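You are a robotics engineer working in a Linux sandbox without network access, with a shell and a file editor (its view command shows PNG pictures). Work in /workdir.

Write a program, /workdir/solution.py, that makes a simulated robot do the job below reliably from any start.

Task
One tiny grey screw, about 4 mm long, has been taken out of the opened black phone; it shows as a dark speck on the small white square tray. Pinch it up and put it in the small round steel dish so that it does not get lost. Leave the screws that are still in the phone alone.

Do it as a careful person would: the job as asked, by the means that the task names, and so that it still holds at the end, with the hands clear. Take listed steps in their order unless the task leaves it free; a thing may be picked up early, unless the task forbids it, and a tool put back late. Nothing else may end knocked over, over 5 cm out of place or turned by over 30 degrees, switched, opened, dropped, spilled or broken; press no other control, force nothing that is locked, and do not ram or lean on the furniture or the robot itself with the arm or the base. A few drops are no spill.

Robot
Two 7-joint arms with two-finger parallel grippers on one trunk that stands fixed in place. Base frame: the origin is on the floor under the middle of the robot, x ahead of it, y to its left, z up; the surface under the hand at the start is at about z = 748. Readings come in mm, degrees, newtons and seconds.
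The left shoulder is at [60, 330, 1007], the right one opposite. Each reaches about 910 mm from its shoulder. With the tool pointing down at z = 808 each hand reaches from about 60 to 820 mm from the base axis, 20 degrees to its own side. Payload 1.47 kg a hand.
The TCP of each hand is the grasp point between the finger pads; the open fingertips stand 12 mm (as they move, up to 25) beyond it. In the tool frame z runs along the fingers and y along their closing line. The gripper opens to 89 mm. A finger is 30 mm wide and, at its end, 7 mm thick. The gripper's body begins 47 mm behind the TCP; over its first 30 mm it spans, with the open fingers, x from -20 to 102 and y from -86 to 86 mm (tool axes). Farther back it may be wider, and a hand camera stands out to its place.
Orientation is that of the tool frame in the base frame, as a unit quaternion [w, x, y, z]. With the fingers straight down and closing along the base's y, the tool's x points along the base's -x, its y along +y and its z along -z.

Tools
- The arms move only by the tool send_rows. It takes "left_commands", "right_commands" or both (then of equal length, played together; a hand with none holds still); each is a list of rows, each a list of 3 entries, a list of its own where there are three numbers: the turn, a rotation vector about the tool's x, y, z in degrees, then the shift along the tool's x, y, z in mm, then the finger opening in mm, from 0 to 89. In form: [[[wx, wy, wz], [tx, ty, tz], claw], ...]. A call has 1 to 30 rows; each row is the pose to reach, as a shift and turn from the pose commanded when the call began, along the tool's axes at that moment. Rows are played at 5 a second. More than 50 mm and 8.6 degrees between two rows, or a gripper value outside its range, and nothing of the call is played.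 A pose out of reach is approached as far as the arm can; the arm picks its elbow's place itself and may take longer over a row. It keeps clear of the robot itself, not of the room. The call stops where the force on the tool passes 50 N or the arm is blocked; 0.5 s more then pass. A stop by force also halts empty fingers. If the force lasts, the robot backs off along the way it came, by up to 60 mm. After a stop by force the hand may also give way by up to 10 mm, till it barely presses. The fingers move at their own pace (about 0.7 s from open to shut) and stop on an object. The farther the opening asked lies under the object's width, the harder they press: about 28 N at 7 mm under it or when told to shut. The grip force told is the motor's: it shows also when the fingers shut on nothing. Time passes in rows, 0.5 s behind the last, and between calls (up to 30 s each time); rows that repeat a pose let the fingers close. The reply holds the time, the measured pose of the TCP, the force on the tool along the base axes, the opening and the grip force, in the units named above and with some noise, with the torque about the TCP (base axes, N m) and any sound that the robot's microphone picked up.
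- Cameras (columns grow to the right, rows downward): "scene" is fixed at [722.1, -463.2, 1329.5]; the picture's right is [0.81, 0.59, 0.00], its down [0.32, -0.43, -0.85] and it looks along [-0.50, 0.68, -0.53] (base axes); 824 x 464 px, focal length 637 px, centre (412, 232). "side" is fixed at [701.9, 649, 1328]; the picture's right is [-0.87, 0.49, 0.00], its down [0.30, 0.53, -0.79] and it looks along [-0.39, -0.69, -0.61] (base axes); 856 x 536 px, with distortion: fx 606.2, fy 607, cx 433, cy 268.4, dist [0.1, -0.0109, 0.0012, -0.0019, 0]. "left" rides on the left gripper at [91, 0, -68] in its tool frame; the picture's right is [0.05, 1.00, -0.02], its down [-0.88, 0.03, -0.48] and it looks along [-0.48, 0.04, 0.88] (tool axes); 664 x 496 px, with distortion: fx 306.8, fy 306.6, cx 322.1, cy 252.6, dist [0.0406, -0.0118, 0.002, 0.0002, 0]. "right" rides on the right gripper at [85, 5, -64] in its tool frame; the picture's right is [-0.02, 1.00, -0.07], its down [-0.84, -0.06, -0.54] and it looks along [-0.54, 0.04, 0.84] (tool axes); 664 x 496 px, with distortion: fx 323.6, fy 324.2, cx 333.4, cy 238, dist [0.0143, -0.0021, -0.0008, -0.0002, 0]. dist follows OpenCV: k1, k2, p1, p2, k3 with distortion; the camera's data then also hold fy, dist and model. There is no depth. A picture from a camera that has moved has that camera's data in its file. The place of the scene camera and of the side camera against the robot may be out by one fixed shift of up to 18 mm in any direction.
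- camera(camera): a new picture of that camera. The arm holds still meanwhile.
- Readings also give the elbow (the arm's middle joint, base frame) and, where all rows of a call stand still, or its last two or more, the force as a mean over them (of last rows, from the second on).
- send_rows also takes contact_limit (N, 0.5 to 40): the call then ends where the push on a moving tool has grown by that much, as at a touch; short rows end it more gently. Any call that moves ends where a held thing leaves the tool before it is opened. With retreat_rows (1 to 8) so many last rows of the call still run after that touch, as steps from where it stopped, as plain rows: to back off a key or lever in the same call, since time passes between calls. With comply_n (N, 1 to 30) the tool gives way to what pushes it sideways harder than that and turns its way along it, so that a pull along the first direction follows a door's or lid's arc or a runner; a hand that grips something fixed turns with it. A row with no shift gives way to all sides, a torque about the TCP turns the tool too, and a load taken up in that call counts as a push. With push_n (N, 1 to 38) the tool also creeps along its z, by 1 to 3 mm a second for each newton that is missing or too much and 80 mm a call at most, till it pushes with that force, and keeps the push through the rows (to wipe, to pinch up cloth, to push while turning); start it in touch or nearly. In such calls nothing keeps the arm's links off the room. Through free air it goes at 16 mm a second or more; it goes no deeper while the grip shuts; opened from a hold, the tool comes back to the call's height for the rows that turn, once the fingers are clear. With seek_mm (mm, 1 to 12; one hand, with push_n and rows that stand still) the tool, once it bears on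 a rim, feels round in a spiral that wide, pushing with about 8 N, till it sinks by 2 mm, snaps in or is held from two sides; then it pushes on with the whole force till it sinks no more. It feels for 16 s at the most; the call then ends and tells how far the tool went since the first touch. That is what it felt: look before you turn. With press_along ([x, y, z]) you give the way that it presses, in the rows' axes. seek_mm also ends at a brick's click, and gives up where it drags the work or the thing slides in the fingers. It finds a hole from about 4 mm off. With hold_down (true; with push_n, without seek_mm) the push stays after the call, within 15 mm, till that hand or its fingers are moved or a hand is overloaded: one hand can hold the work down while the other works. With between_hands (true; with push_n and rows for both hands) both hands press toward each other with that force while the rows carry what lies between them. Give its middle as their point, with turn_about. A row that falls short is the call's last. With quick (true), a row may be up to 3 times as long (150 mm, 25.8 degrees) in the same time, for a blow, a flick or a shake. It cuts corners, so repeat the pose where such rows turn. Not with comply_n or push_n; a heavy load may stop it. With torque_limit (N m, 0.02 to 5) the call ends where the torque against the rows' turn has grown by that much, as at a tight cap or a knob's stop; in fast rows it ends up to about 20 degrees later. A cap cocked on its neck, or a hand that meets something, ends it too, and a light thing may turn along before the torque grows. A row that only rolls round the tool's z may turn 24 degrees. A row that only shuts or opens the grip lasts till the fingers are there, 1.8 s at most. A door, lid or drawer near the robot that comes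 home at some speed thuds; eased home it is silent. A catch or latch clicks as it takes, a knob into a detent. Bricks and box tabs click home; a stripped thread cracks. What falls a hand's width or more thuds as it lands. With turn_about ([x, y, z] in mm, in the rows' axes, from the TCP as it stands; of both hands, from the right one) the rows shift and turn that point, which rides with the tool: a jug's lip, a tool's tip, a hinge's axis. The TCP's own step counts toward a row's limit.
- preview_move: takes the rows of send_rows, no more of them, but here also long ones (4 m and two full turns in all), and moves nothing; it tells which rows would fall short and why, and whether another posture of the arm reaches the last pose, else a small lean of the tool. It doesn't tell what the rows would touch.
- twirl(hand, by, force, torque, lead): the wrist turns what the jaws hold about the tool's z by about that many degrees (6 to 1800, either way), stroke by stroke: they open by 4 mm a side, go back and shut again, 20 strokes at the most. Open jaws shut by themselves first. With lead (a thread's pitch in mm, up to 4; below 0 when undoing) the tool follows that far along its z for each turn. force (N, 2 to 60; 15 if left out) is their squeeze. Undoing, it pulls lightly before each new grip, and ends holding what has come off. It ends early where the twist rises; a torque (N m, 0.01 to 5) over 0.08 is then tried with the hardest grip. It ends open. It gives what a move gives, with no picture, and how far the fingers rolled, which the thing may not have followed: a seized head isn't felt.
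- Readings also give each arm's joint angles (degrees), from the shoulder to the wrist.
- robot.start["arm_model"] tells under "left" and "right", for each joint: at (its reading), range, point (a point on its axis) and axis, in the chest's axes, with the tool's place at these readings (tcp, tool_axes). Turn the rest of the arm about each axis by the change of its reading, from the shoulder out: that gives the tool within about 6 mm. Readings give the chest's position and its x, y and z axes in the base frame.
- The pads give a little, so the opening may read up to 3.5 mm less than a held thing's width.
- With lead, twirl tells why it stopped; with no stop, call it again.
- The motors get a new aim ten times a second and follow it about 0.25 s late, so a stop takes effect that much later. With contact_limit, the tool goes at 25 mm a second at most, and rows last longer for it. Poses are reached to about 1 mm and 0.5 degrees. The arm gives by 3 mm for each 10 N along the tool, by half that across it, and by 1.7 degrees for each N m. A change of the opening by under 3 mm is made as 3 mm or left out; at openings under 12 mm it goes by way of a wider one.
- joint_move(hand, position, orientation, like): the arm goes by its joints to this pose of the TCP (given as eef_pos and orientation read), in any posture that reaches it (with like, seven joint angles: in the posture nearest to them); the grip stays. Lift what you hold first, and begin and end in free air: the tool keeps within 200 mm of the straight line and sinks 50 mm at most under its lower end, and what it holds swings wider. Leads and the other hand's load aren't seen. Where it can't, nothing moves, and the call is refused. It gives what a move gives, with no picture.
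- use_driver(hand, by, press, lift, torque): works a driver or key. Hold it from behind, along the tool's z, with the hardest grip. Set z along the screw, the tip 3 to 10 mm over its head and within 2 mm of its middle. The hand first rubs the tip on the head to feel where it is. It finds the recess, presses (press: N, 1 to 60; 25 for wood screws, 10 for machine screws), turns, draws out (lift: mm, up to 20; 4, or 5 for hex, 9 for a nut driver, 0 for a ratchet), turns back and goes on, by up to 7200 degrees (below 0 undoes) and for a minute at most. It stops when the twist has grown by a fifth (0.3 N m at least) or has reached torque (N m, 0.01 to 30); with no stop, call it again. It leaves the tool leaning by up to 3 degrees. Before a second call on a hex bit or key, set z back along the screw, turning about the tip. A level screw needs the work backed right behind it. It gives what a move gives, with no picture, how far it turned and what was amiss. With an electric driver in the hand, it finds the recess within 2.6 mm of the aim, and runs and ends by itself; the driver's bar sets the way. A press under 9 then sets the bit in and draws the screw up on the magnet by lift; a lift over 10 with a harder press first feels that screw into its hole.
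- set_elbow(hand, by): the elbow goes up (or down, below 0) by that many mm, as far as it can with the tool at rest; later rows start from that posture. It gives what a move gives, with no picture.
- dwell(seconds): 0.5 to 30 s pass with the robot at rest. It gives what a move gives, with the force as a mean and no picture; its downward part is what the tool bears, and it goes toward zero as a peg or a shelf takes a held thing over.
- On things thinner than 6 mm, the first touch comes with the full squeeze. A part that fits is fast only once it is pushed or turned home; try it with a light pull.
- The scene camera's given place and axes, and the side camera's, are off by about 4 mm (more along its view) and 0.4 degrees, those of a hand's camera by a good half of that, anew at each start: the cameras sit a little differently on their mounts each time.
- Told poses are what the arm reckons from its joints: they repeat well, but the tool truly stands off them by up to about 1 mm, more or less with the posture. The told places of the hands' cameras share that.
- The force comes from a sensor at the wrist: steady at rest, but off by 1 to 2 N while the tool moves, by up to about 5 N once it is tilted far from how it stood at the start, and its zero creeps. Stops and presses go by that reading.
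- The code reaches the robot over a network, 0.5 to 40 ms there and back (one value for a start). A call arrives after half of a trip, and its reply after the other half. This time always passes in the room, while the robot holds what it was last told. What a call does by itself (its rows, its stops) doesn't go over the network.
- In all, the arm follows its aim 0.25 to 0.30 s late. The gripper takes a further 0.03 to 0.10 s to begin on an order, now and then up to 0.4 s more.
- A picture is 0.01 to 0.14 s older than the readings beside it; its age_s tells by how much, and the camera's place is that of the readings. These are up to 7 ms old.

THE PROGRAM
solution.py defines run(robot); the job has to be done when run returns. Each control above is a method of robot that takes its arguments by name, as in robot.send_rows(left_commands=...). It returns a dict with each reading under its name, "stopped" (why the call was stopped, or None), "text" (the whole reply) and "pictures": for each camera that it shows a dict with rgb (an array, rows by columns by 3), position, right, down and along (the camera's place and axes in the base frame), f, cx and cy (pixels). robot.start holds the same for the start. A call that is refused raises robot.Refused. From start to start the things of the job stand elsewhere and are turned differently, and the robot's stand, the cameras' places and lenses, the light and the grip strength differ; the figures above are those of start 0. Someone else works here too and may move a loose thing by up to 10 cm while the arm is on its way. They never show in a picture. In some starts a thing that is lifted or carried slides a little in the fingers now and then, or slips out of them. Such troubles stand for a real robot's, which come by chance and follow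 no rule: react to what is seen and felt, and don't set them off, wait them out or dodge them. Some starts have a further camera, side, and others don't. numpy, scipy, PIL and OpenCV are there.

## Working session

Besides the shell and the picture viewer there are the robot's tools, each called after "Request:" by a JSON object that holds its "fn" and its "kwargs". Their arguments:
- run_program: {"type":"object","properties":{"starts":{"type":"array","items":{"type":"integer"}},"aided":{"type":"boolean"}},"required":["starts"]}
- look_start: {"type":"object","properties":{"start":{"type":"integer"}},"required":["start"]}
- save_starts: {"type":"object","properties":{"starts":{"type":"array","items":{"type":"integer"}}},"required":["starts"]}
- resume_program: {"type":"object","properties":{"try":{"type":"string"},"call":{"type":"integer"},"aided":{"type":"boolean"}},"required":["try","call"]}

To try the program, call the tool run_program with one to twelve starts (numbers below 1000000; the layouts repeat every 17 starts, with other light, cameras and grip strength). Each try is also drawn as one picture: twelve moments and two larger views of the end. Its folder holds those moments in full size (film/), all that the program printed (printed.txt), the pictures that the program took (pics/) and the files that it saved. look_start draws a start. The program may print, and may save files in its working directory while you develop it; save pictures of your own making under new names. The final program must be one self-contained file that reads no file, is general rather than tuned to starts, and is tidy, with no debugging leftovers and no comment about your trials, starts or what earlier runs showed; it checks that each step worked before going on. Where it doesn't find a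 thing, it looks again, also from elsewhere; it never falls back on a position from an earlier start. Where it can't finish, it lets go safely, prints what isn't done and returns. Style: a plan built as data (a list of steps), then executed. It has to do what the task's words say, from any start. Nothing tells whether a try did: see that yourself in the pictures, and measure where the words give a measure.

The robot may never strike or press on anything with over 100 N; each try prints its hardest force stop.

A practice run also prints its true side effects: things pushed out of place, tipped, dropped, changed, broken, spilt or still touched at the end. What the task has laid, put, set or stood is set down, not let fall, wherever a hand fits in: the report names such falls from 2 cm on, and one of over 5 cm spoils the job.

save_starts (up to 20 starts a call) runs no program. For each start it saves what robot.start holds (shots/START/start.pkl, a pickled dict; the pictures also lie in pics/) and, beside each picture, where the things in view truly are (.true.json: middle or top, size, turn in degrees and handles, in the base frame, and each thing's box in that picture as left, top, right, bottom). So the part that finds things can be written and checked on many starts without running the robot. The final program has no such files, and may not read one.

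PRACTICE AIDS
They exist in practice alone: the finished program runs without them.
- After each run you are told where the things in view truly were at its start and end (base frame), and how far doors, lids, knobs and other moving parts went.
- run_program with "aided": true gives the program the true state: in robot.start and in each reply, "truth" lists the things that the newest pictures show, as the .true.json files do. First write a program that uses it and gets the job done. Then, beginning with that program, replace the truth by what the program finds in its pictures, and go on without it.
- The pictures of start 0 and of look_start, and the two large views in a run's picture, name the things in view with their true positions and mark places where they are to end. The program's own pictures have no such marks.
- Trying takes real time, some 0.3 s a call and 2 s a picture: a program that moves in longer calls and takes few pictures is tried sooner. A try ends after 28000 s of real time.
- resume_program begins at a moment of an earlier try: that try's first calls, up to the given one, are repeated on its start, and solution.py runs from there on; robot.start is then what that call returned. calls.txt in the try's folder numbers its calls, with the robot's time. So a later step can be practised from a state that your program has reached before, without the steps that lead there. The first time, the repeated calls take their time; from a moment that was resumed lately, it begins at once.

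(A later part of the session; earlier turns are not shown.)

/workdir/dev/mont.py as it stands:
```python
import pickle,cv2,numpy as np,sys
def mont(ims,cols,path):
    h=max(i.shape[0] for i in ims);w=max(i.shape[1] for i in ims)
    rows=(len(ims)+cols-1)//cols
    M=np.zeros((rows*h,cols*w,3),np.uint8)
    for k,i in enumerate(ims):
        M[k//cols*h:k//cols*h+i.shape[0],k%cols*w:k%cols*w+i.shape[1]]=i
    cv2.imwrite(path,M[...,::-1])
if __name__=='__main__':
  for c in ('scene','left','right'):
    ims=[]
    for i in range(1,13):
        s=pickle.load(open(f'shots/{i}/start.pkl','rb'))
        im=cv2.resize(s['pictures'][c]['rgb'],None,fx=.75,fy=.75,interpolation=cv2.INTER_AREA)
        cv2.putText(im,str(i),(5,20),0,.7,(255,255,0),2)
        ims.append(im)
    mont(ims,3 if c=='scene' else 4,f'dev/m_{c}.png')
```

View /workdir/dev/m_scene.png

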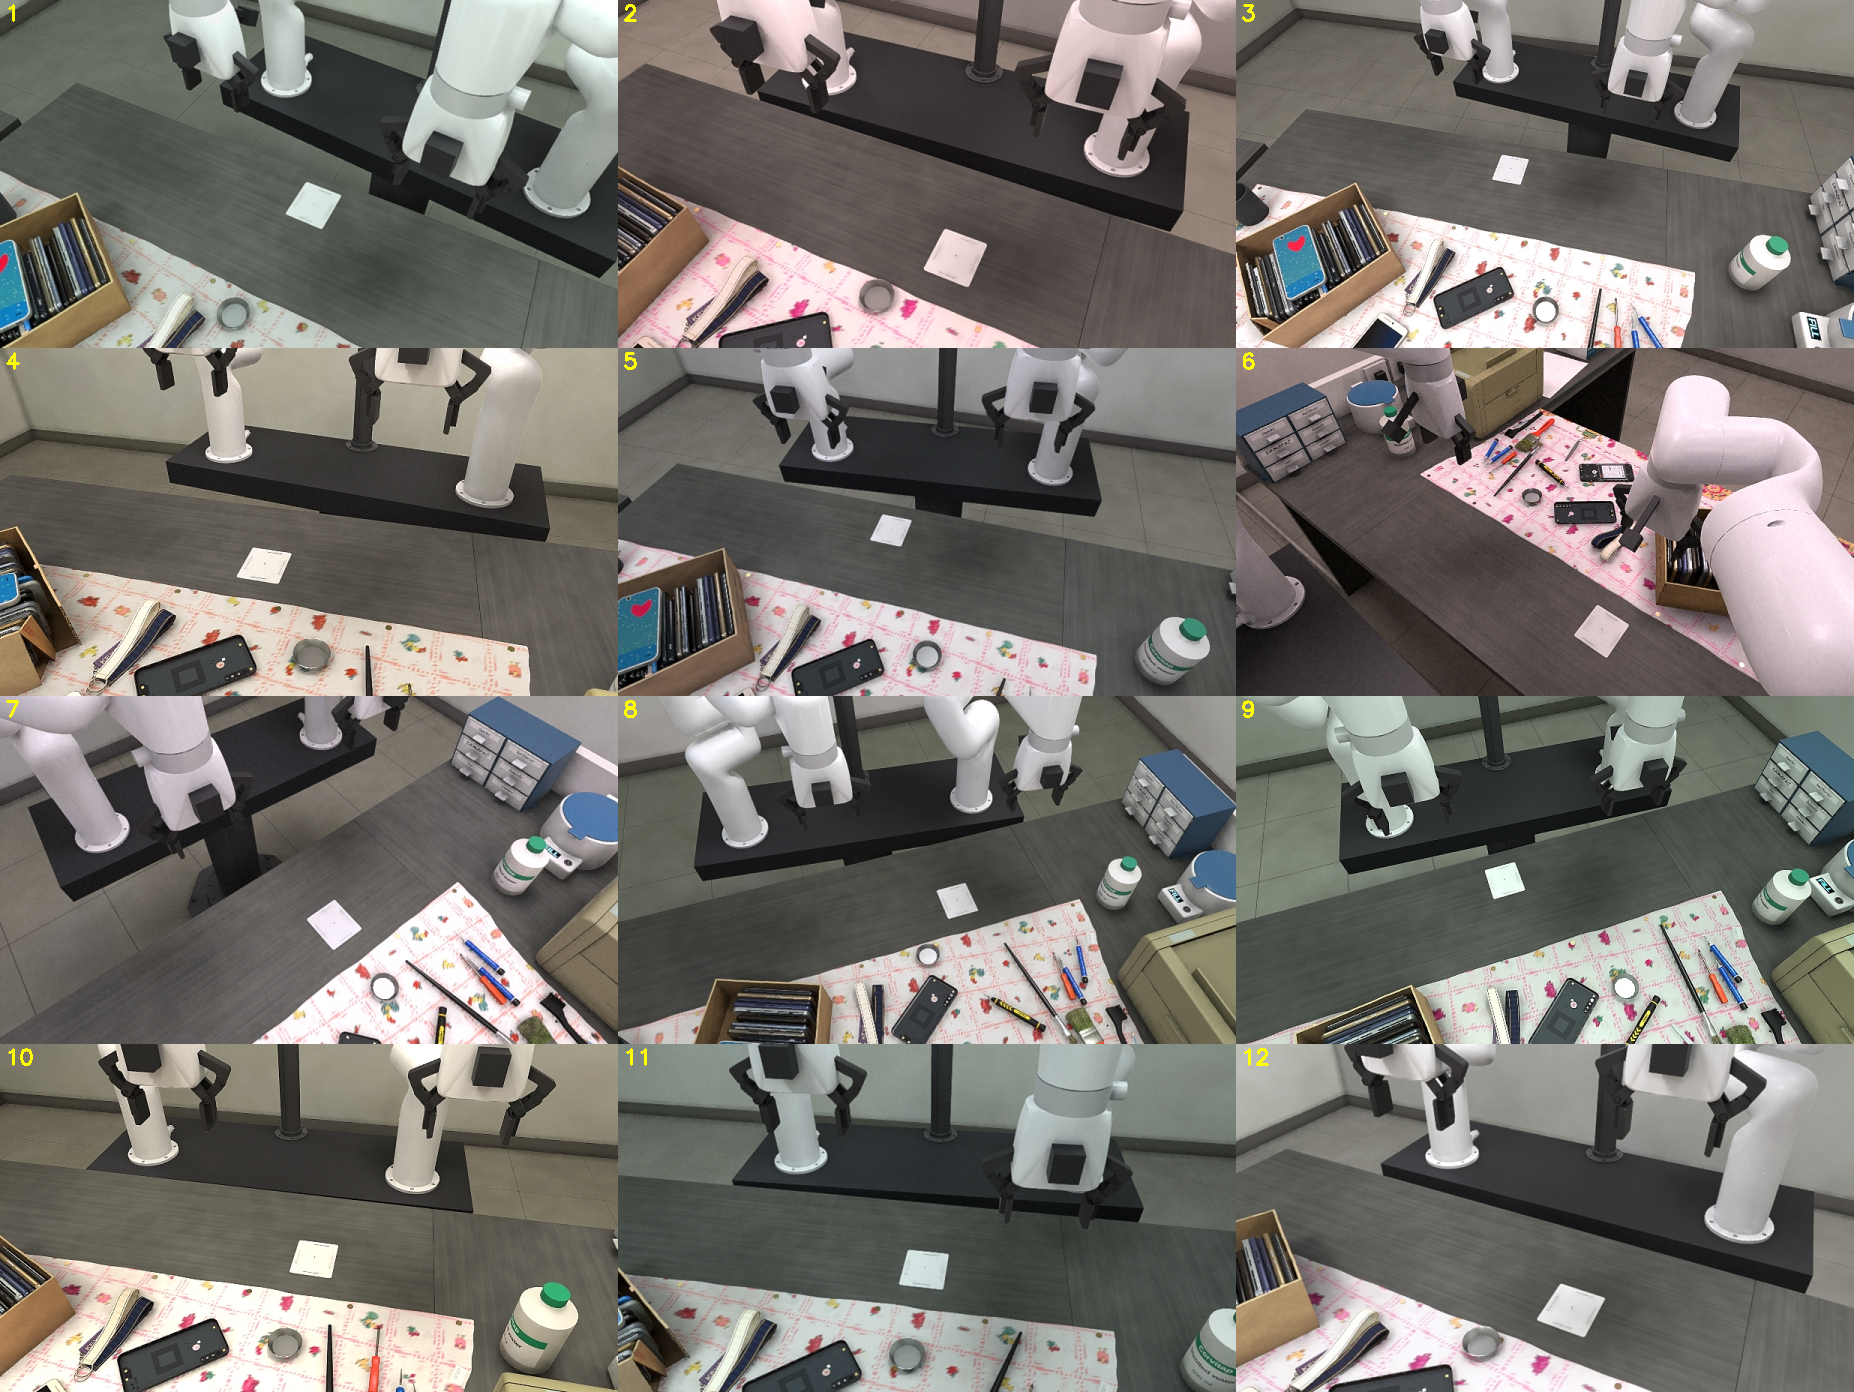

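View /workdir/dev/m_left.png

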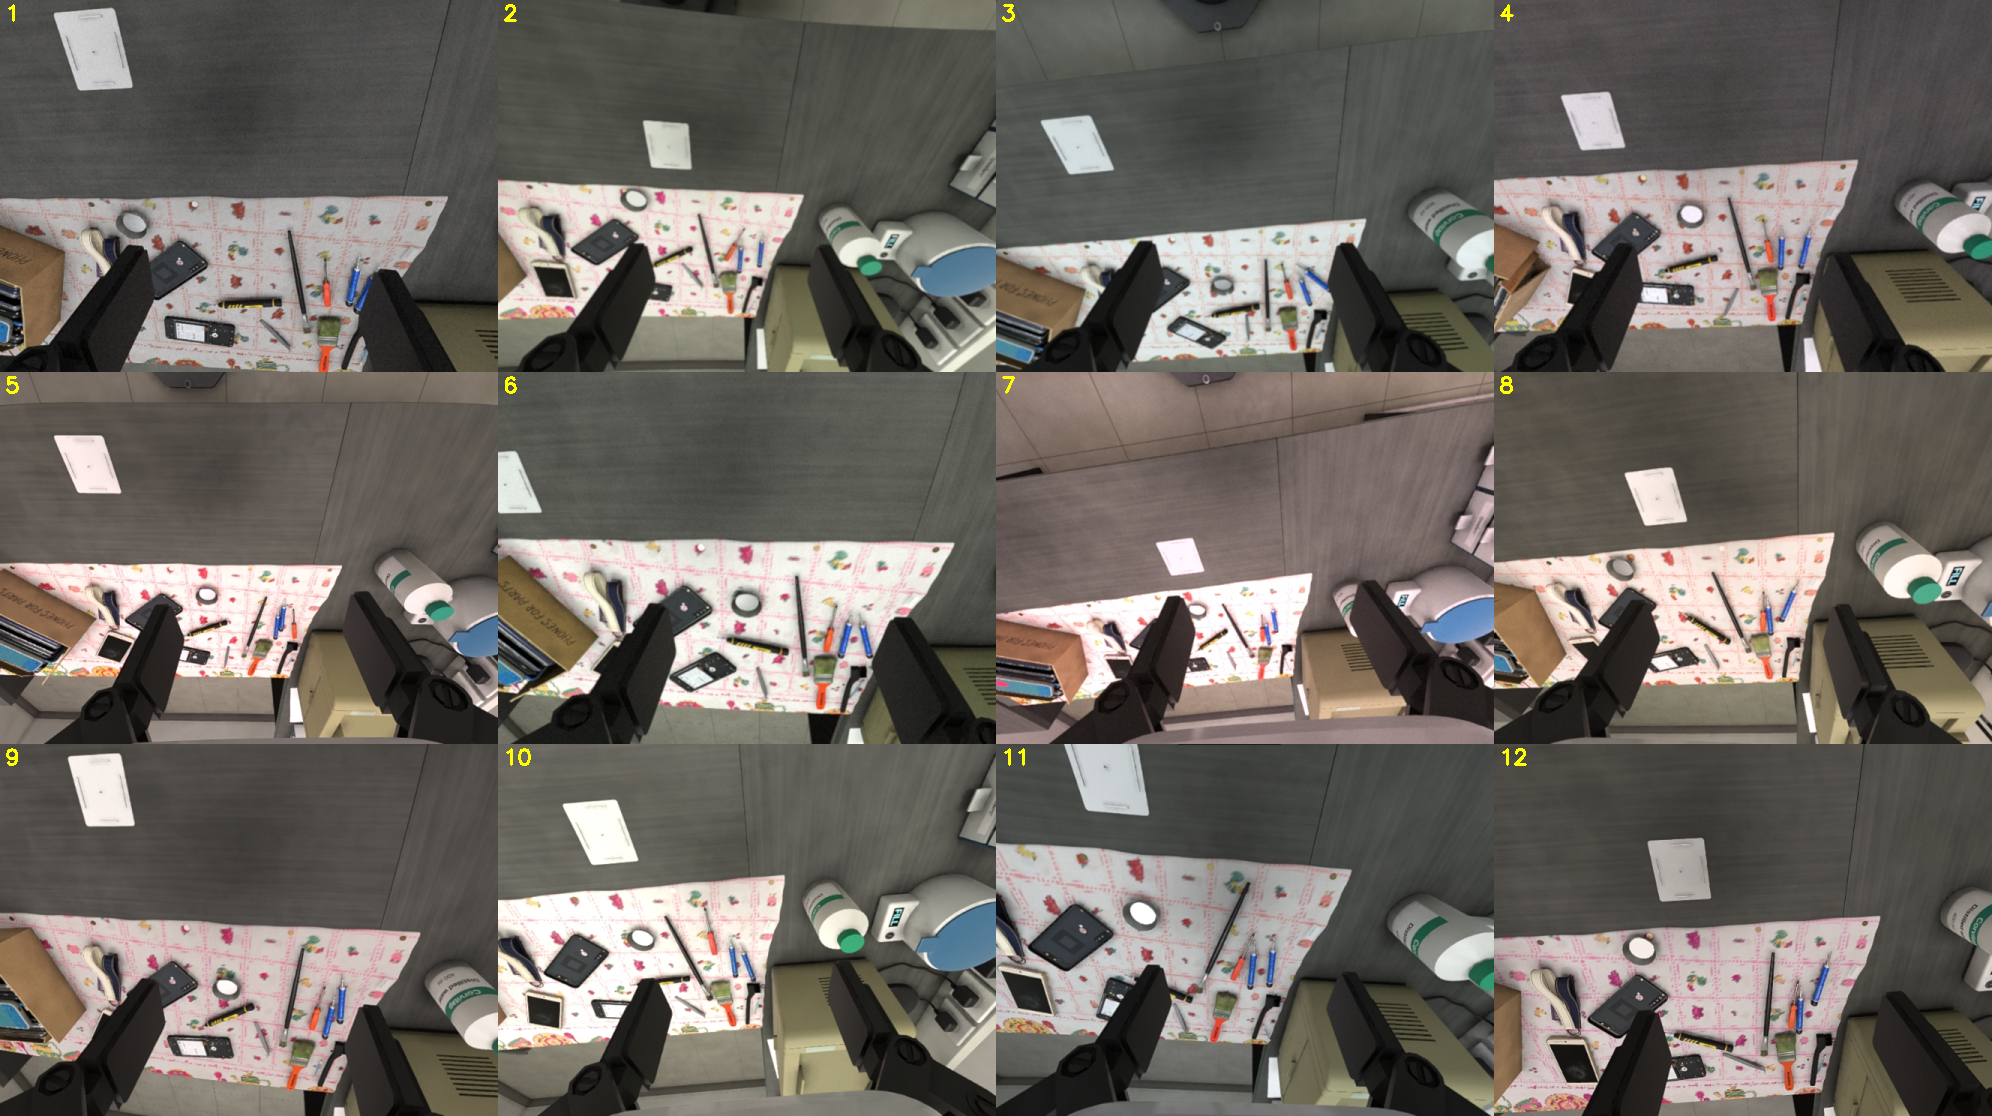

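```bash
cd /workdir; cat > dev/base.py <<'E'
import numpy as np, cv2, pickle
from scipy.spatial.transform import Rotation as Rot
def rot(q): return Rot.from_quat([q[1],q[2],q[3],q[0]])
DOWN=Rot.from_quat([0,1,0,0])
def down(yaw): return Rot.from_euler('z',yaw,degrees=True)*DOWN
class Hand:
    def __init__(s,robot,name):
        s.robot=robot;s.name=name;s.last=robot.start;s.claw=min(89,robot.start[name+'_gripper_width']);s.n=0
    @property
    def pos(s): return np.array(s.last[s.name+'_eef_pos'])
    @property
    def R(s): return rot(s.last[s.name+'_orientation'])
    def go(s,p=None,R=None,claw=None,step=40,hold=1,**kw):
        p=s.pos if p is None else np.array(p,float); R=s.R if R is None else R
        if claw is not None: s.claw=claw
        t=s.R.inv().apply(p-s.pos); w=(s.R.inv()*R).as_rotvec(degrees=True)
        n=int(max(1,np.ceil(np.linalg.norm(t)/step),np.ceil(np.linalg.norm(w)/8)))
        rows=[[(w*k/n).tolist(),(t*k/n).tolist(),s.claw] for k in range(1,n+1)]
        rows+=[rows[-1]]*hold
        s.last=s.robot.send_rows(**{s.name+'_commands':rows},**kw)
        s.say('go',np.round(p,1))
        return s.last
    def rows(s,rows,**kw):
        s.last=s.robot.send_rows(**{s.name+'_commands':rows},**kw); s.claw=rows[-1][2]; s.say('rows',rows[-1]); return s.last
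    def say(s,*a):
        l=s.last;n=s.name
        print(*a,'-> t',l['time_s'],l[n+'_eef_pos'],l[n+'_orientation'],'F',l[n+'_contact_force'],'T',l[n+'_ft_torque'],'w',l[n+'_gripper_width'],l[n+'_grasp_force'],l['stopped'],list(l.get('pictures',{})))
    def snap(s,cam=None,tag=''):
        r=s.robot.camera(camera=cam or s.name); s.n+=1
        pickle.dump(r,open(f'snap{s.n:02d}{tag}.pkl','wb'))
        print('snap',s.n,tag,[t for t in r.get('truth',[]) if 'screw' in t['name'] and 'driver' not in t['name']] if isinstance(r.get('truth',[]),list) else r['truth'])
        return r
def truth(r,name):
    t=r['truth']
    t=t['things'] if isinstance(t,dict) else t
    return [o for o in t if o['name']==name][0]
E
cat dev/base.py - > solution.py <<'E'
def run(robot):
    print(type(robot.start['truth']),[ (t['name']) for t in robot.start['truth']])
    T=np.array(truth(robot.start,'battery tray')['centre']);D=np.array(truth(robot.start,'screw dish')['centre'])
    h=Hand(robot,'left')
    r=h.go(T+[0,0,120],down(0)); print(r['text']); print(r.keys())
    r=h.snap(); print(r['text'])
    h.go(T+[0,0,60],down(0)); h.snap()
    h.go(T+[50,0,35],down(0)); h.snap()
    h.go(T+[0,0,40],down(0),claw=14,hold=5); h.snap(); h.snap('scene');h.snap('side')
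    h.go(claw=0,hold=5); h.snap()
    h.go(T+[0,0,120],down(0))
    h.go(D+[0,0,120],down(0)); h.snap()
    h.go(D+[50,0,70],down(0)); h.snap()
    h.go(D+[0,0,45],down(0)); h.snap()
    h.go(D+[0,0,200],down(0))
E
```

```text
(no output)
```

Request:
{"fn": "run_program", "kwargs": {"starts": [2], "aided": true}}

```text
start 2: the program ran to its end; ended at 15 s after 20 calls; force stops 0; side effects: none; picture: runs/002_start2/film.png
truly, at the start (base frame, mm): screw dish middle [534.0, 31.0, 763.0], turned 71.0 degrees; battery tray middle [417.0, 117.0, 756.0], turned 88.0 degrees; bottle cap middle [574.0, 472.0, 891.0], turned 83.0 degrees; wrist strap middle [622.0, -185.0, 764.0], its own corners [[694.0, -200.0, 763.0], [695.0, -180.0, 763.0], [695.0, -180.0, 762.0], [694.0, -200.0, 762.0]], 54% lying open; wrist strap middle [634.0, -164.0, 763.0], its own corners [[696.0, -193.0, 759.0], [702.0, -173.0, 759.0], [702.0, -173.0, 757.0], [696.0, -193.0, 757.0]], 61% lying open; key tag middle [642.0, -193.0, 758.0], turned to -0.3 degrees (shut -85.0, open 85.0); back cover middle [659.0, -67.0, 760.0], turned -143.0 degrees; phone middle [545.0, -373.0, 795.0], turned 152.0 degrees; distilled water bottle middle [574.0, 472.0, 825.0], turned 83.0 degrees; phone middle [555.0, -378.0, 796.0], turned 152.0 degrees; phone middle [565.0, -377.0, 796.0], turned 152.0 degrees; phone middle [574.0, -381.0, 796.0], turned 152.0 degrees; phone frame middle [584.0, -381.0, 796.0], turned 152.0 degrees; key ring middle [706.0, -190.0, 758.0], turned 84.0 degrees; phone middle [596.0, -380.0, 792.0], turned 152.0 degrees; phone middle [606.0, -375.0, 791.0], turned 152.0 degrees
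truly, at the end (base frame, mm): loose screw middle [417.0, 117.0, 758.0], turned 88.0 degrees; screw dish middle [534.0, 31.0, 763.0], turned 71.0 degrees; battery tray middle [417.0, 117.0, 756.0], turned 88.0 degrees; back cover middle [659.0, -67.0, 760.0], turned -143.0 degrees; swivel cap middle [678.0, 129.0, 763.0], turned to 0.0 degrees (shut 0.0, open 360.0); black screwdriver middle [715.0, 67.0, 763.0], turned -60.0 degrees; wrist strap middle [634.0, -164.0, 763.0], its own corners [[696.0, -193.0, 759.0], [702.0, -173.0, 759.0], [702.0, -173.0, 757.0], [696.0, -193.0, 757.0]], 61% lying open; long brush middle [697.0, 176.0, 762.0], turned 7.0 degrees; wrist strap middle [622.0, -185.0, 764.0], its own corners [[694.0, -200.0, 763.0], [695.0, -180.0, 763.0], [695.0, -180.0, 762.0], [694.0, -200.0, 762.0]], 54% lying open; key tag middle [642.0, -193.0, 758.0], turned to -0.3 degrees (shut -85.0, open 85.0); orange screwdriver middle [662.0, 243.0, 762.0], turned 157.0 degrees; tweezer leg middle [778.0, 126.0, 761.0], turned to -0.0 degrees (shut 0.0, open 4.0); tweezers middle [787.0, 127.0, 757.0], turned 28.0 degrees; key ring middle [706.0, -190.0, 758.0], turned 84.0 degrees; chain link middle [682.0, -207.0, 758.0], turned to 0.1 degrees (shut -85.0, open 85.0); blue star screwdriver middle [696.0, 257.0, 762.0], turned 178.0 degrees
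truly, parts that move: key tag turns from -85 (shut) to 85 (open) degrees: -0.3 at the start, -0.3 to -0.3 on the way, -0.3 at the end; swivel cap turns from 0 (shut) to 360 (open) degrees: 0 at the start, 0 to 0 on the way, 0 at the end; tweezer leg turns from 0 (shut) to 4 (open) degrees: -0 at the start, -0 to -0 on the way, -0 at the end; swivel cap turns from 0 (shut) to 360 (open) degrees: 0 at the start, 0 to 0 on the way, 0 at the end; swivel cap turns from 0 (shut) to 360 (open) degrees: 0 at the start, 0 to 0 on the way, 0 at the end; swivel cap turns from 0 (shut) to 360 (open) degrees: -0 at the start, -0 to -0 on the way, -0 at the end; chain link turns from -85 (shut) to 85 (open) degrees: 0.1 at the start, 0.1 to 0.1 on the way, 0.1 at the end; chain link turns from -85 (shut) to 85 (open) degrees: -0 at the start, -0 to -0 on the way, -0 at the end
 [417.0, 117.0, 758.0], 'size': [3.0, 3.0, 4.0], 'yaw': 88.0, 'tilt': 0, 'foot_top_z': [756.0, 760.0]}, {'name': 'screw dish', 'centre': [534.0, 31.0, 763.0], 'size': [54.0, 53.0, 13.0], 'yaw': 71.0, 'tilt': 0, 'foot_top_z': [756.0, 770.0]}]
snap 5  [{'name': 'loose screw', 'centre': [417.0, 117.0, 758.0], 'size': [3.0, 3.0, 4.0], 'yaw': 88.0, 'tilt': 0, 'foot_top_z': [756.0, 760.0]}, {'name': 'screw dish', 'centre': [534.0, 31.0, 763.0], 'size': [54.0, 53.0, 13.0], 'yaw': 71.0, 'tilt': 0, 'foot_top_z': [756.0, 770.0]}]
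snap 6  [{'name': 'loose screw', 'centre': [417.0, 117.0, 758.0], 'size': [3.0, 3.0, 4.0], 'yaw': 88.0, 'tilt': 0, 'foot_top_z': [756.0, 760.0]}, {'name': 'screw dish', 'centre': [534.0, 31.0, 763.0], 'size': [54.0, 53.0, 13.0], 'yaw': 71.0, 'tilt': 0, 'foot_top_z': [756.0, 770.0]}]
go [416.8 116.9 795.9] -> t 8.2 [416.8, 116.9, 795.9] [0.0, -0.003, 1.0, 0.0] F [0.0, 0.0, 0.1] T [-0.01, 0.01, 0.0] w 0.0 22.4 None []
snap 7  [{'name': 'screw dish', 'centre': [534.0, 31.0, 763.0], 'size': [54.0, 53.0, 13.0], 'yaw': 71.0, 'tilt': 0, 'foot_top_z': [756.0, 770.0]}]
go [417. 117. 876.] -> t 9.6 [417.5, 116.9, 876.6] [0.001, 0.002, 1.0, -0.001] F [-0.1, -0.5, -0.3] T [0.06, -0.01, 0.0] w 0.0 23.0 None []
go [534.  31. 883.] -> t 11.1 [534.0, 31.4, 882.4] [-0.002, -0.002, 1.0, 0.0] F [-0.2, -0.1, 0.1] T [0.0, -0.02, 0.0] w 0.0 22.8 None []
snap 8  [{'name': 'loose screw', 'centre': [417.0, 117.0, 758.0], 'size': [3.0, 3.0, 4.0], 'yaw': 88.0, 'tilt': 0, 'foot_top_z': [756.0, 760.0]}, {'name': 'screw dish', 'centre': [534.0, 31.0, 763.0], 'size': [54.0, 53.0, 13.0], 'yaw': 71.0, 'tilt': 0, 'foot_top_z': [756.0, 770.0]}]
go [584.  31. 833.] -> t 12.4 [584.4, 31.1, 833.1] [0.002, 0.002, 1.0, 0.0] F [-0.3, 0.0, -0.3] T [0.0, -0.04, 0.0] w 0.0 22.6 None []
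snap 9  [{'name': 'screw dish', 'centre': [534.0, 31.0, 763.0], 'size': [54.0, 53.0, 13.0], 'yaw': 71.0, 'tilt': 0, 'foot_top_z': [756.0, 770.0]}]
go [534.  31. 808.] -> t 13.6 [533.6, 30.9, 808.4] [-0.002, -0.003, 1.0, -0.003] F [-0.3, -0.3, -0.4] T [0.04, -0.03, 0.0] w 0.0 22.3 None []
snap 10  [{'name': 'loose screw', 'centre': [417.0, 117.0, 758.0], 'size': [3.0, 3.0, 4.0], 'yaw': 88.0, 'tilt': 0, 'foot_top_z': [756.0, 760.0]}, {'name': 'screw dish', 'centre': [534.0, 31.0, 763.0], 'size': [54.0, 53.0, 13.0], 'yaw': 71.0, 'tilt': 0, 'foot_top_z': [756.0, 770.0]}]
go [534.  31. 963.] -> t 15.1 [533.8, 30.9, 963.3] [0.001, 0.002, 1.0, 0.003] F [0.0, 0.0, -0.3] T [0.01, -0.01, 0.0] w 0.0 23.0 None []
```

```bash
cd /workdir/runs/002_start2; ls . pics film; cut -c1-400 printed.txt | head -70; cat calls.txt | cut -c1-200; cd /workdir; python - <<'E'
import sys,pickle,glob;sys.path.insert(0,'dev')
from mont import *
ims=[]
for f in sorted(glob.glob('runs/002_start2/snap*.pkl')):
    r=pickle.load(open(f,'rb'))
    for c,p in r['pictures'].items():
        if c=='left': ims.append(p['rgb'])
mont(ims,3,'dev/m.png')
E
```

```text
.:
calls.txt
film
film.png
pics
printed.txt
snap01.pkl
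snap02.pkl
snap03.pkl
snap04.pkl
snap05.pkl
snap06.pkl
snap07.pkl
snap08.pkl
snap09.pkl
snap10.pkl
solution.py

film:
00_0s.png
01_0s.png
02_6s.png
03_6s.png
04_6s.png
05_6s.png
06_6s.png
07_12s.png
08_12s.png
09_12s.png
10_15s.png
11_15s.png

pics:
000_left.json
000_left.png
000_right.json
000_right.png
000_scene.json
000_scene.png
000_side.json
000_side.png
002_left.json
002_left.png
004_left.json
004_left.png
006_left.json
006_left.png
009_left.json
009_left.png
010_scene.json
010_scene.png
011_side.json
011_side.png
013_left.json
013_left.png
016_left.json
016_left.png
019_left.json
019_left.png
021_left.json
021_left.png
<class 'list'> ['screw dish', 'battery tray', 'bottle cap', 'wrist strap', 'wrist strap', 'key tag', 'back cover', 'phone', 'distilled water bottle', 'phone', 'phone', 'phone', 'phone frame', 'key ring', 'phone', 'phone']
go [417. 117. 876.] -> t 2.0 [416.9, 117.4, 876.6] [0.0, 0.0, 1.0, 0.001] F [-0.3, -0.3, -0.2] T [0.03, -0.04, 0.01] w 88.8 0.0 None []
time_s: 2.0
left_eef_pos: [416.9, 117.4, 876.6]
left_orientation: [0.0, 0.0, 1.0, 0.001]
left_contact_force: [-0.3, -0.3, -0.2]
left_ft_torque: [0.03, -0.04, 0.01]
left_gripper_width: 88.8
left_grasp_force: 0.0
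left_joint angles: [83.1, -4.8, -52.0, 136.3, -5.2, 46.8, -145.3]
left_elbow: [101.8, 327.0, 1301.9]
right_eef_pos: [448.5, -116.1, 1050.9]
right_orientation: [0.001, 0.001, 1.0, 0.001]
right_contact_force: [-0.1, 0.5, 0.0]
right_ft_torque: [-0.08, -0.01, 0.0]
right_gripper_width: 88.8
right_grasp_force: 0.0
right_joint angles: [36.0, -7.2, -6.6, 111.0, -0.9, 76.0, -150.4]
right_elbow: [75.9, -325.9, 1304.1]
left joints allow a turn about the tool's z of: [70.0, -320.0]
chest position: [0.0, 0.1, 1007.0]
chest axes: [[1.0, 0.0, 0.0], [0.0, 1.0, 0.0], [0.0, 0.0, 1.0]]
dict_keys(['stopped', 'text', 'time_s', 'left_eef_pos', 'left_orientation', 'left_contact_force', 'left_ft_torque', 'left_gripper_width', 'left_grasp_force', 'left_joint angles', 'left_elbow', 'right_eef_pos', 'right_orientation', 'right_contact_force', 'right_ft_torque', 'right_gripper_width', 'right_grasp_force', 'right_joint angles', 'right_elbow', "left joints allow a turn about the tool's z o
snap 1  [{'name': 'screw dish', 'centre': [534.0, 31.0, 763.0], 'size': [54.0, 53.0, 13.0], 'yaw': 71.0, 'tilt': 0, 'foot_top_z': [756.0, 770.0]}]
taken
go [417. 117. 816.] -> t 3.2 [417.4, 116.7, 815.8] [0.0, 0.001, 1.0, 0.0] F [-0.1, -0.1, 0.0] T [0.01, -0.01, 0.0] w 88.8 0.1 None []
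snap 2  [{'name': 'loose screw', 'centre': [417.0, 117.0, 758.0], 'size': [3.0, 3.0, 4.0], 'yaw': 88.0, 'tilt': 0, 'foot_top_z': [756.0, 760.0]}, {'name': 'screw dish', 'centre': [534.0, 31.0, 763.0], 'size': [54.0, 53.0, 13.0], 'yaw': 71.0, 'tilt': 0, 'foot_top_z': [756.0, 770.0]}]
go [467. 117. 791.] -> t 4.3 [466.9, 116.9, 790.3] [0.0, 0.001, 1.0, 0.0] F [-0.1, -0.2, -0.1] T [0.02, 0.0, 0.01] w 88.8 0.1 None []
snap 3  [{'name': 'loose screw', 'centre': [417.0, 117.0, 758.0], 'size': [3.0, 3.0, 4.0], 'yaw': 88.0, 'tilt': 0, 'foot_top_z': [756.0, 760.0]}, {'name': 'screw dish', 'centre': [534.0, 31.0, 763.0], 'size': [54.0, 53.0, 13.0], 'yaw': 71.0, 'tilt': 0, 'foot_top_z': [756.0, 770.0]}]
go [417. 117. 796.] -> t 6.3 [416.8, 116.9, 795.9] [0.0, -0.003, 1.0, -0.001] F [0.0, 0.0, 0.1] T [0.0, 0.01, 0.0] w 13.6 0.1 None []
snap 4  [{'name': 'loose screw', 'centre': [417.0, 117.0, 758.0], 'size': [3.0, 3.0, 4.0], 'yaw': 88.0, 'tilt': 0, 'foot_top_z': [756.0, 760.0]}, {'name': 'screw dish', 'centre': [534.0, 31.0, 763.0], 'size': [54.0, 53.0, 13.0], 'yaw': 71.0, 'tilt': 0, 'foot_top_z': [756.0, 770.0]}]
snap 5  [{'name': 'loose screw', 'centre': [417.0, 117.0, 758.0], 'size': [3.0, 3.0, 4.0], 'yaw': 88.0, 'tilt': 0, 'foot_top_z': [756.0, 760.0]}, {'name': 'screw dish', 'centre': [534.0, 31.0, 763.0], 'size': [54.0, 53.0, 13.0], 'yaw': 71.0, 'tilt': 0, 'foot_top_z': [756.0, 770.0]}]
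snap 6  [{'name': 'loose screw', 'centre': [417.0, 117.0, 758.0], 'size': [3.0, 3.0, 4.0], 'yaw': 88.0, 'tilt': 0, 'foot_top_z': [756.0, 760.0]}, {'name': 'screw dish', 'centre': [534.0, 31.0, 763.0], 'size': [54.0, 53.0, 13.0], 'yaw': 71.0, 'tilt': 0, 'foot_top_z': [756.0, 770.0]}]
go [416.8 116.9 795.9] -> t 8.2 [416.8, 116.9, 795.9] [0.0, -0.003, 1.0, 0.0] F [0.0, 0.0, 0.1] T [-0.01, 0.01, 0.0] w 0.0 22.4 None []
snap 7  [{'name': 'screw dish', 'centre': [534.0, 31.0, 763.0], 'size': [54.0, 53.0, 13.0], 'yaw': 71.0, 'tilt': 0, 'foot_top_z': [756.0, 770.0]}]
go [417. 117. 876.] -> t 9.6 [417.5, 116.9, 876.6] [0.001, 0.002, 1.0, -0.001] F [-0.1, -0.5, -0.3] T [0.06, -0.01, 0.0] w 0.0 23.0 None []
go [534.  31. 883.] -> t 11.1 [534.0, 31.4, 882.4] [-0.002, -0.002, 1.0, 0.0] F [-0.2, -0.1, 0.1] T [0.0, -0.02, 0.0] w 0.0 22.8 None []
snap 8  [{'name': 'loose screw', 'centre': [417.0, 117.0, 758.0], 'size': [3.0, 3.0, 4.0], 'yaw': 88.0, 'tilt': 0, 'foot_top_z': [756.0, 760.0]}, {'name': 'screw dish', 'centre': [534.0, 31.0, 763.0], 'size': [54.0, 53.0, 13.0], 'yaw': 71.0, 'tilt': 0, 'foot_top_z': [756.0, 770.0]}]
go [584.  31. 833.] -> t 12.4 [584.4, 31.1, 833.1] [0.002, 0.002, 1.0, 0.0] F [-0.3, 0.0, -0.3] T [0.0, -0.04, 0.0] w 0.0 22.6 None []
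snap 9  [{'name': 'screw dish', 'centre': [534.0, 31.0, 763.0], 'size': [54.0, 53.0, 13.0], 'yaw': 71.0, 'tilt': 0, 'foot_top_z': [756.0, 770.0]}]
go [534.  31. 808.] -> t 13.6 [533.6, 30.9, 808.4] [-0.002, -0.003, 1.0, -0.003] F [-0.3, -0.3, -0.4] T [0.04, -0.03, 0.0] w 0.0 22.3 None []
snap 10  [{'name': 'loose screw', 'centre': [417.0, 117.0, 758.0], 'size': [3.0, 3.0, 4.0], 'yaw': 88.0, 'tilt': 0, 'foot_top_z': [756.0, 760.0]}, {'name': 'screw dish', 'centre': [534.0, 31.0, 763.0], 'size': [54.0, 53.0, 13.0], 'yaw': 71.0, 'tilt': 0, 'foot_top_z': [756.0, 770.0]}]
go [534.  31. 963.] -> t 15.1 [533.8, 30.9, 963.3] [0.001, 0.002, 1.0, 0.003] F [0.0, 0.0, -0.3] T [0.01, -0.01, 0.0] w 0.0 23.0 None []
1 2.0 s send_rows
2 2.0 s camera
3 3.2 s send_rows
4 3.2 s camera
5 4.3 s send_rows
6 4.3 s camera
7 6.3 s send_rows
8 6.3 s camera
9 6.3 s camera
10 6.3 s camera
11 8.2 s send_rows
12 8.2 s camera
13 9.6 s send_rows
14 11.1 s send_rows
15 11.1 s camera
16 12.4 s send_rows
17 12.4 s camera
18 13.6 s send_rows
19 13.6 s camera
20 15.1 s send_rows
```

View /workdir/dev/m.png

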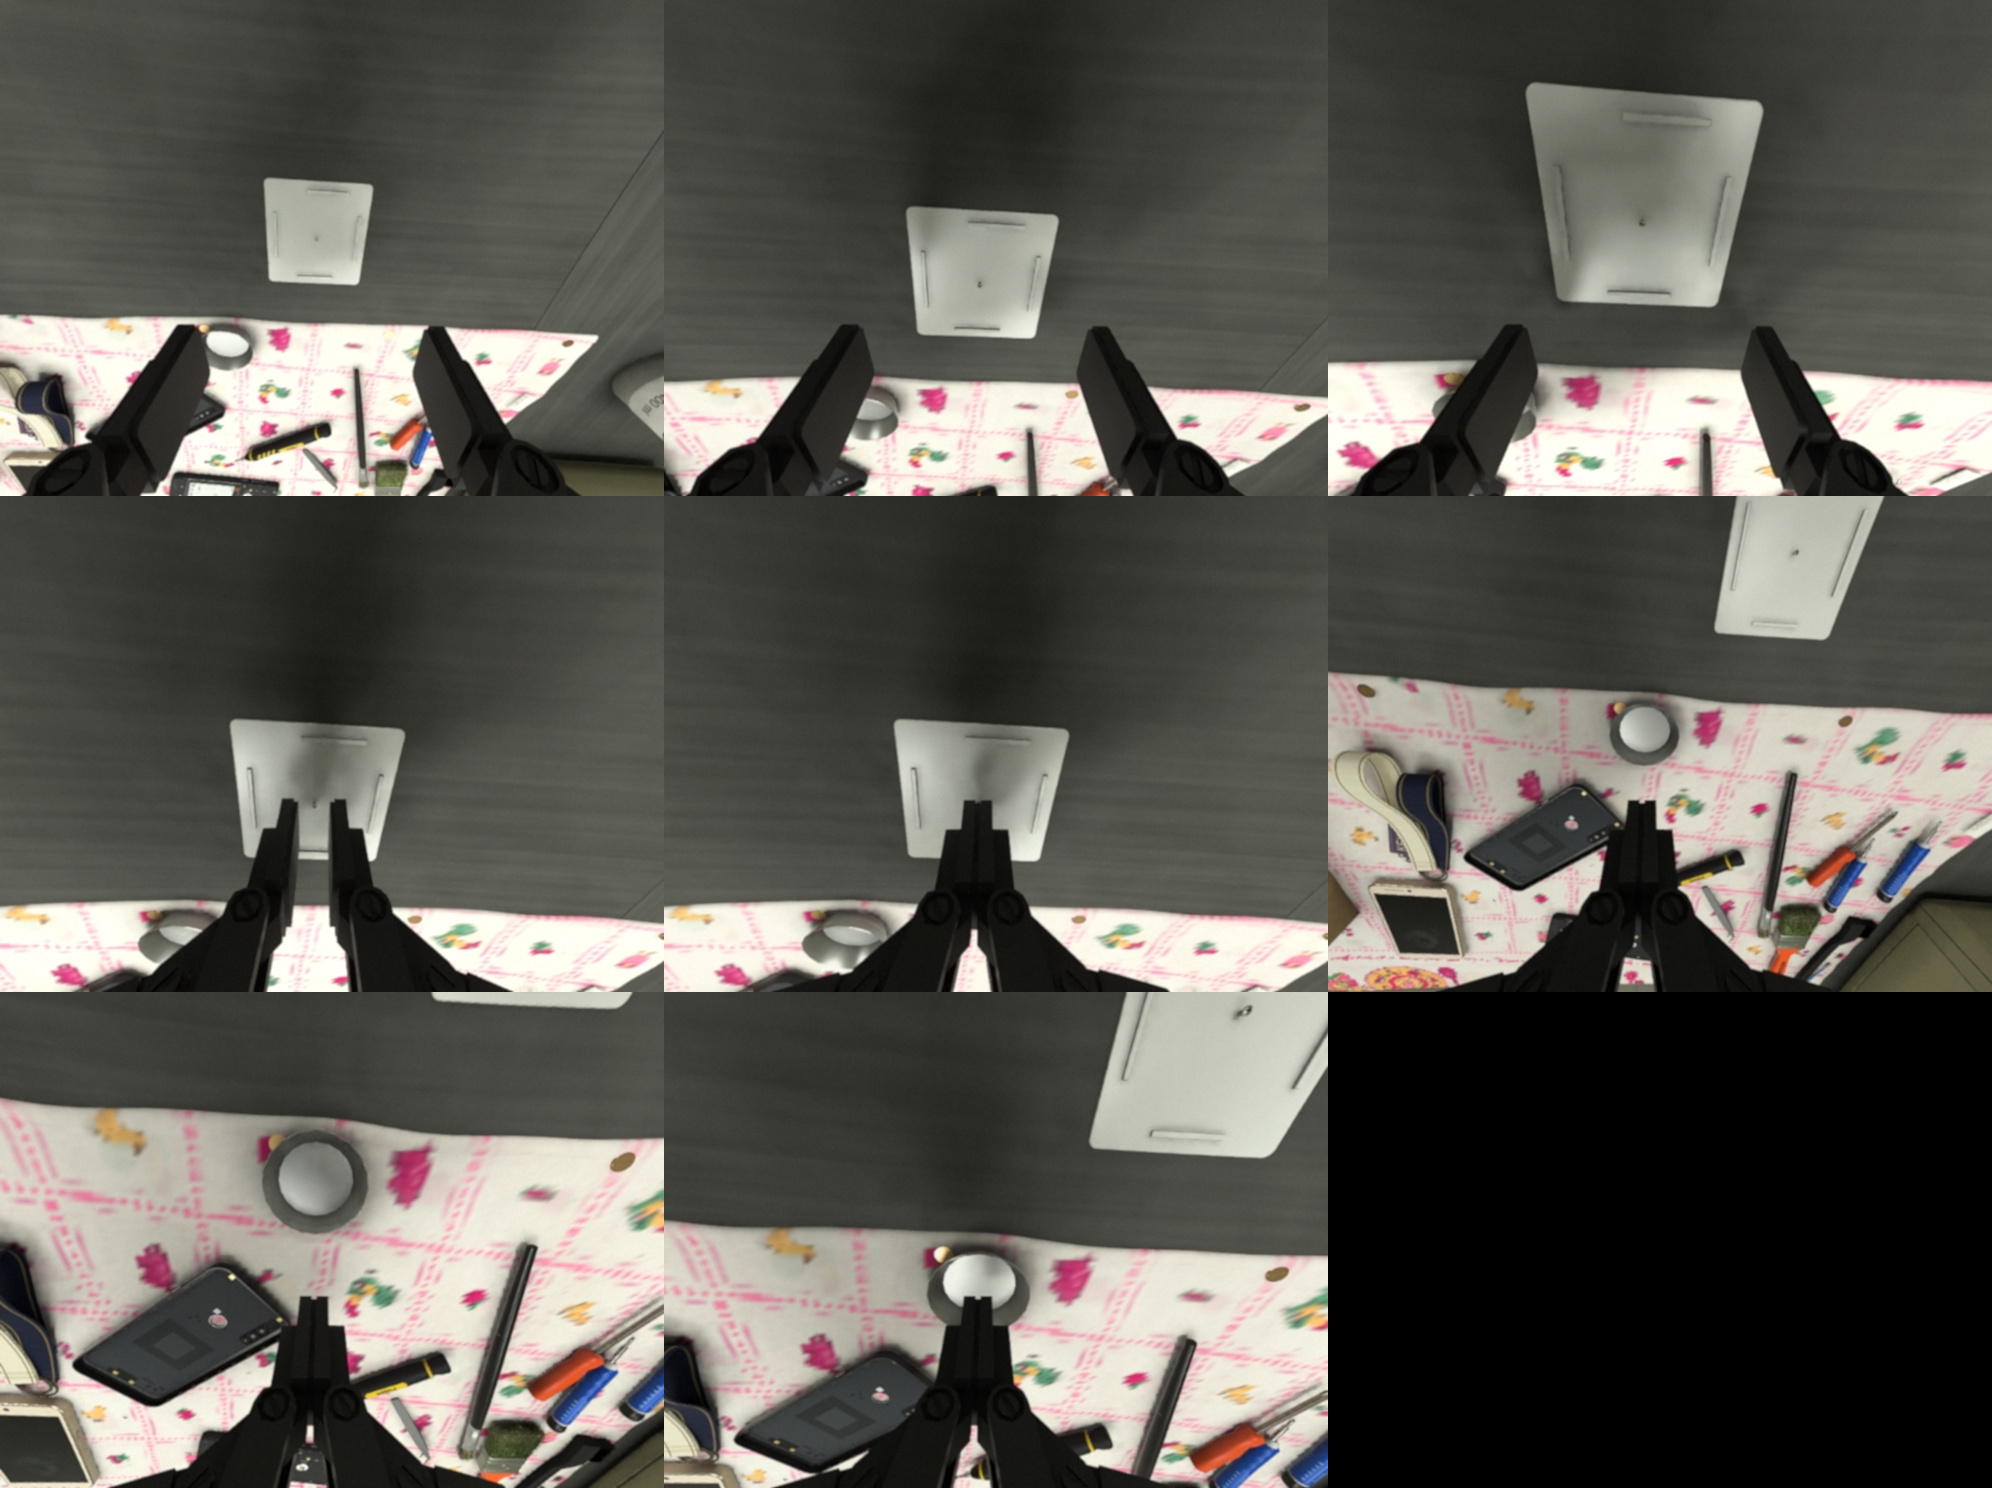

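```bash
cd /workdir; python - <<'E'
import sys,pickle,glob;sys.path.insert(0,'dev')
from mont import *
def crop(n,x,y,r):
    p=list(pickle.load(open(f'runs/002_start2/snap{n:02d}.pkl','rb'))['pictures'].values())[0]['rgb']
    p=np.pad(p,((100,100),(100,100),(0,0)))
    return cv2.resize(p[y-r+100:y+r+100,x-r+100:x+r+100],(500,500),interpolation=cv2.INTER_CUBIC)
mont([crop(2,316,285,20),crop(3,314,222,20),crop(10,580,20,20),crop(4,314,310,40),crop(9,315,188,70),crop(10,315,298,70)],3,'dev/m.png')
E
cat dev/base.py - > solution.py <<'E'
def run(robot):
    T=np.array(truth(robot.start,'battery tray')['centre']);D=np.array(truth(robot.start,'screw dish')['centre'])
    h=Hand(robot,'left')
    h.go(T+[0,0,120],down(0),claw=14)
    h.go(T+[0,0,40],down(0),claw=14,hold=2)
    h.go(T+[0,0,32],down(0),claw=14,hold=2)
    r=h.go(T+[0,0,18],down(0),step=0.6,contact_limit=2);print(r['text'][:300]); h.snap()
    h.last=robot.dwell(seconds=0.5);h.say('dwell')
    h.rows([[[0,0,0],[0,0,0],14]]*2)
    for k in range(5): h.rows([[[0,0,0],[0,0,0.3],14]]*2)
    for k in range(12):
        h.rows([[[0,0,0],[0,0,-0.3],14]]*2)
        if h.last['left_contact_force'][2]<0.3: break
    h.rows([[[0,0,0],[0,0,-0.4],14]]*2)
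    h.snap()
    r=h.rows([[[0,0,0],[0,0,0],0]]*4);print(r['text'][:300]); h.snap()
    h.go(h.pos+[0,0,10],step=3); h.snap()
    h.go(T+[50,0,50]); h.snap()
    h.go(T+[50,0,90],down(0))
    h.go(D+[0,0,90],down(0)); h.snap()
    h.go(D+[0,0,35],down(0)); h.snap()
    h.go(D+[0,0,12],down(0),step=1,contact_limit=2); h.snap()
    h.rows([[[0,0,0],[0,0,-1],0]]*2)
    r=h.rows([[[0,0,0],[0,0,0],12]]*4); print(r['text'][:300]);h.snap()
    h.go(D+[0,0,45],down(0),step=5); h.snap()
    h.go(D+[50,0,50],down(0)); h.snap()
    h.go(D+[0,0,200],down(0))
E
```

```text
(no output)
```

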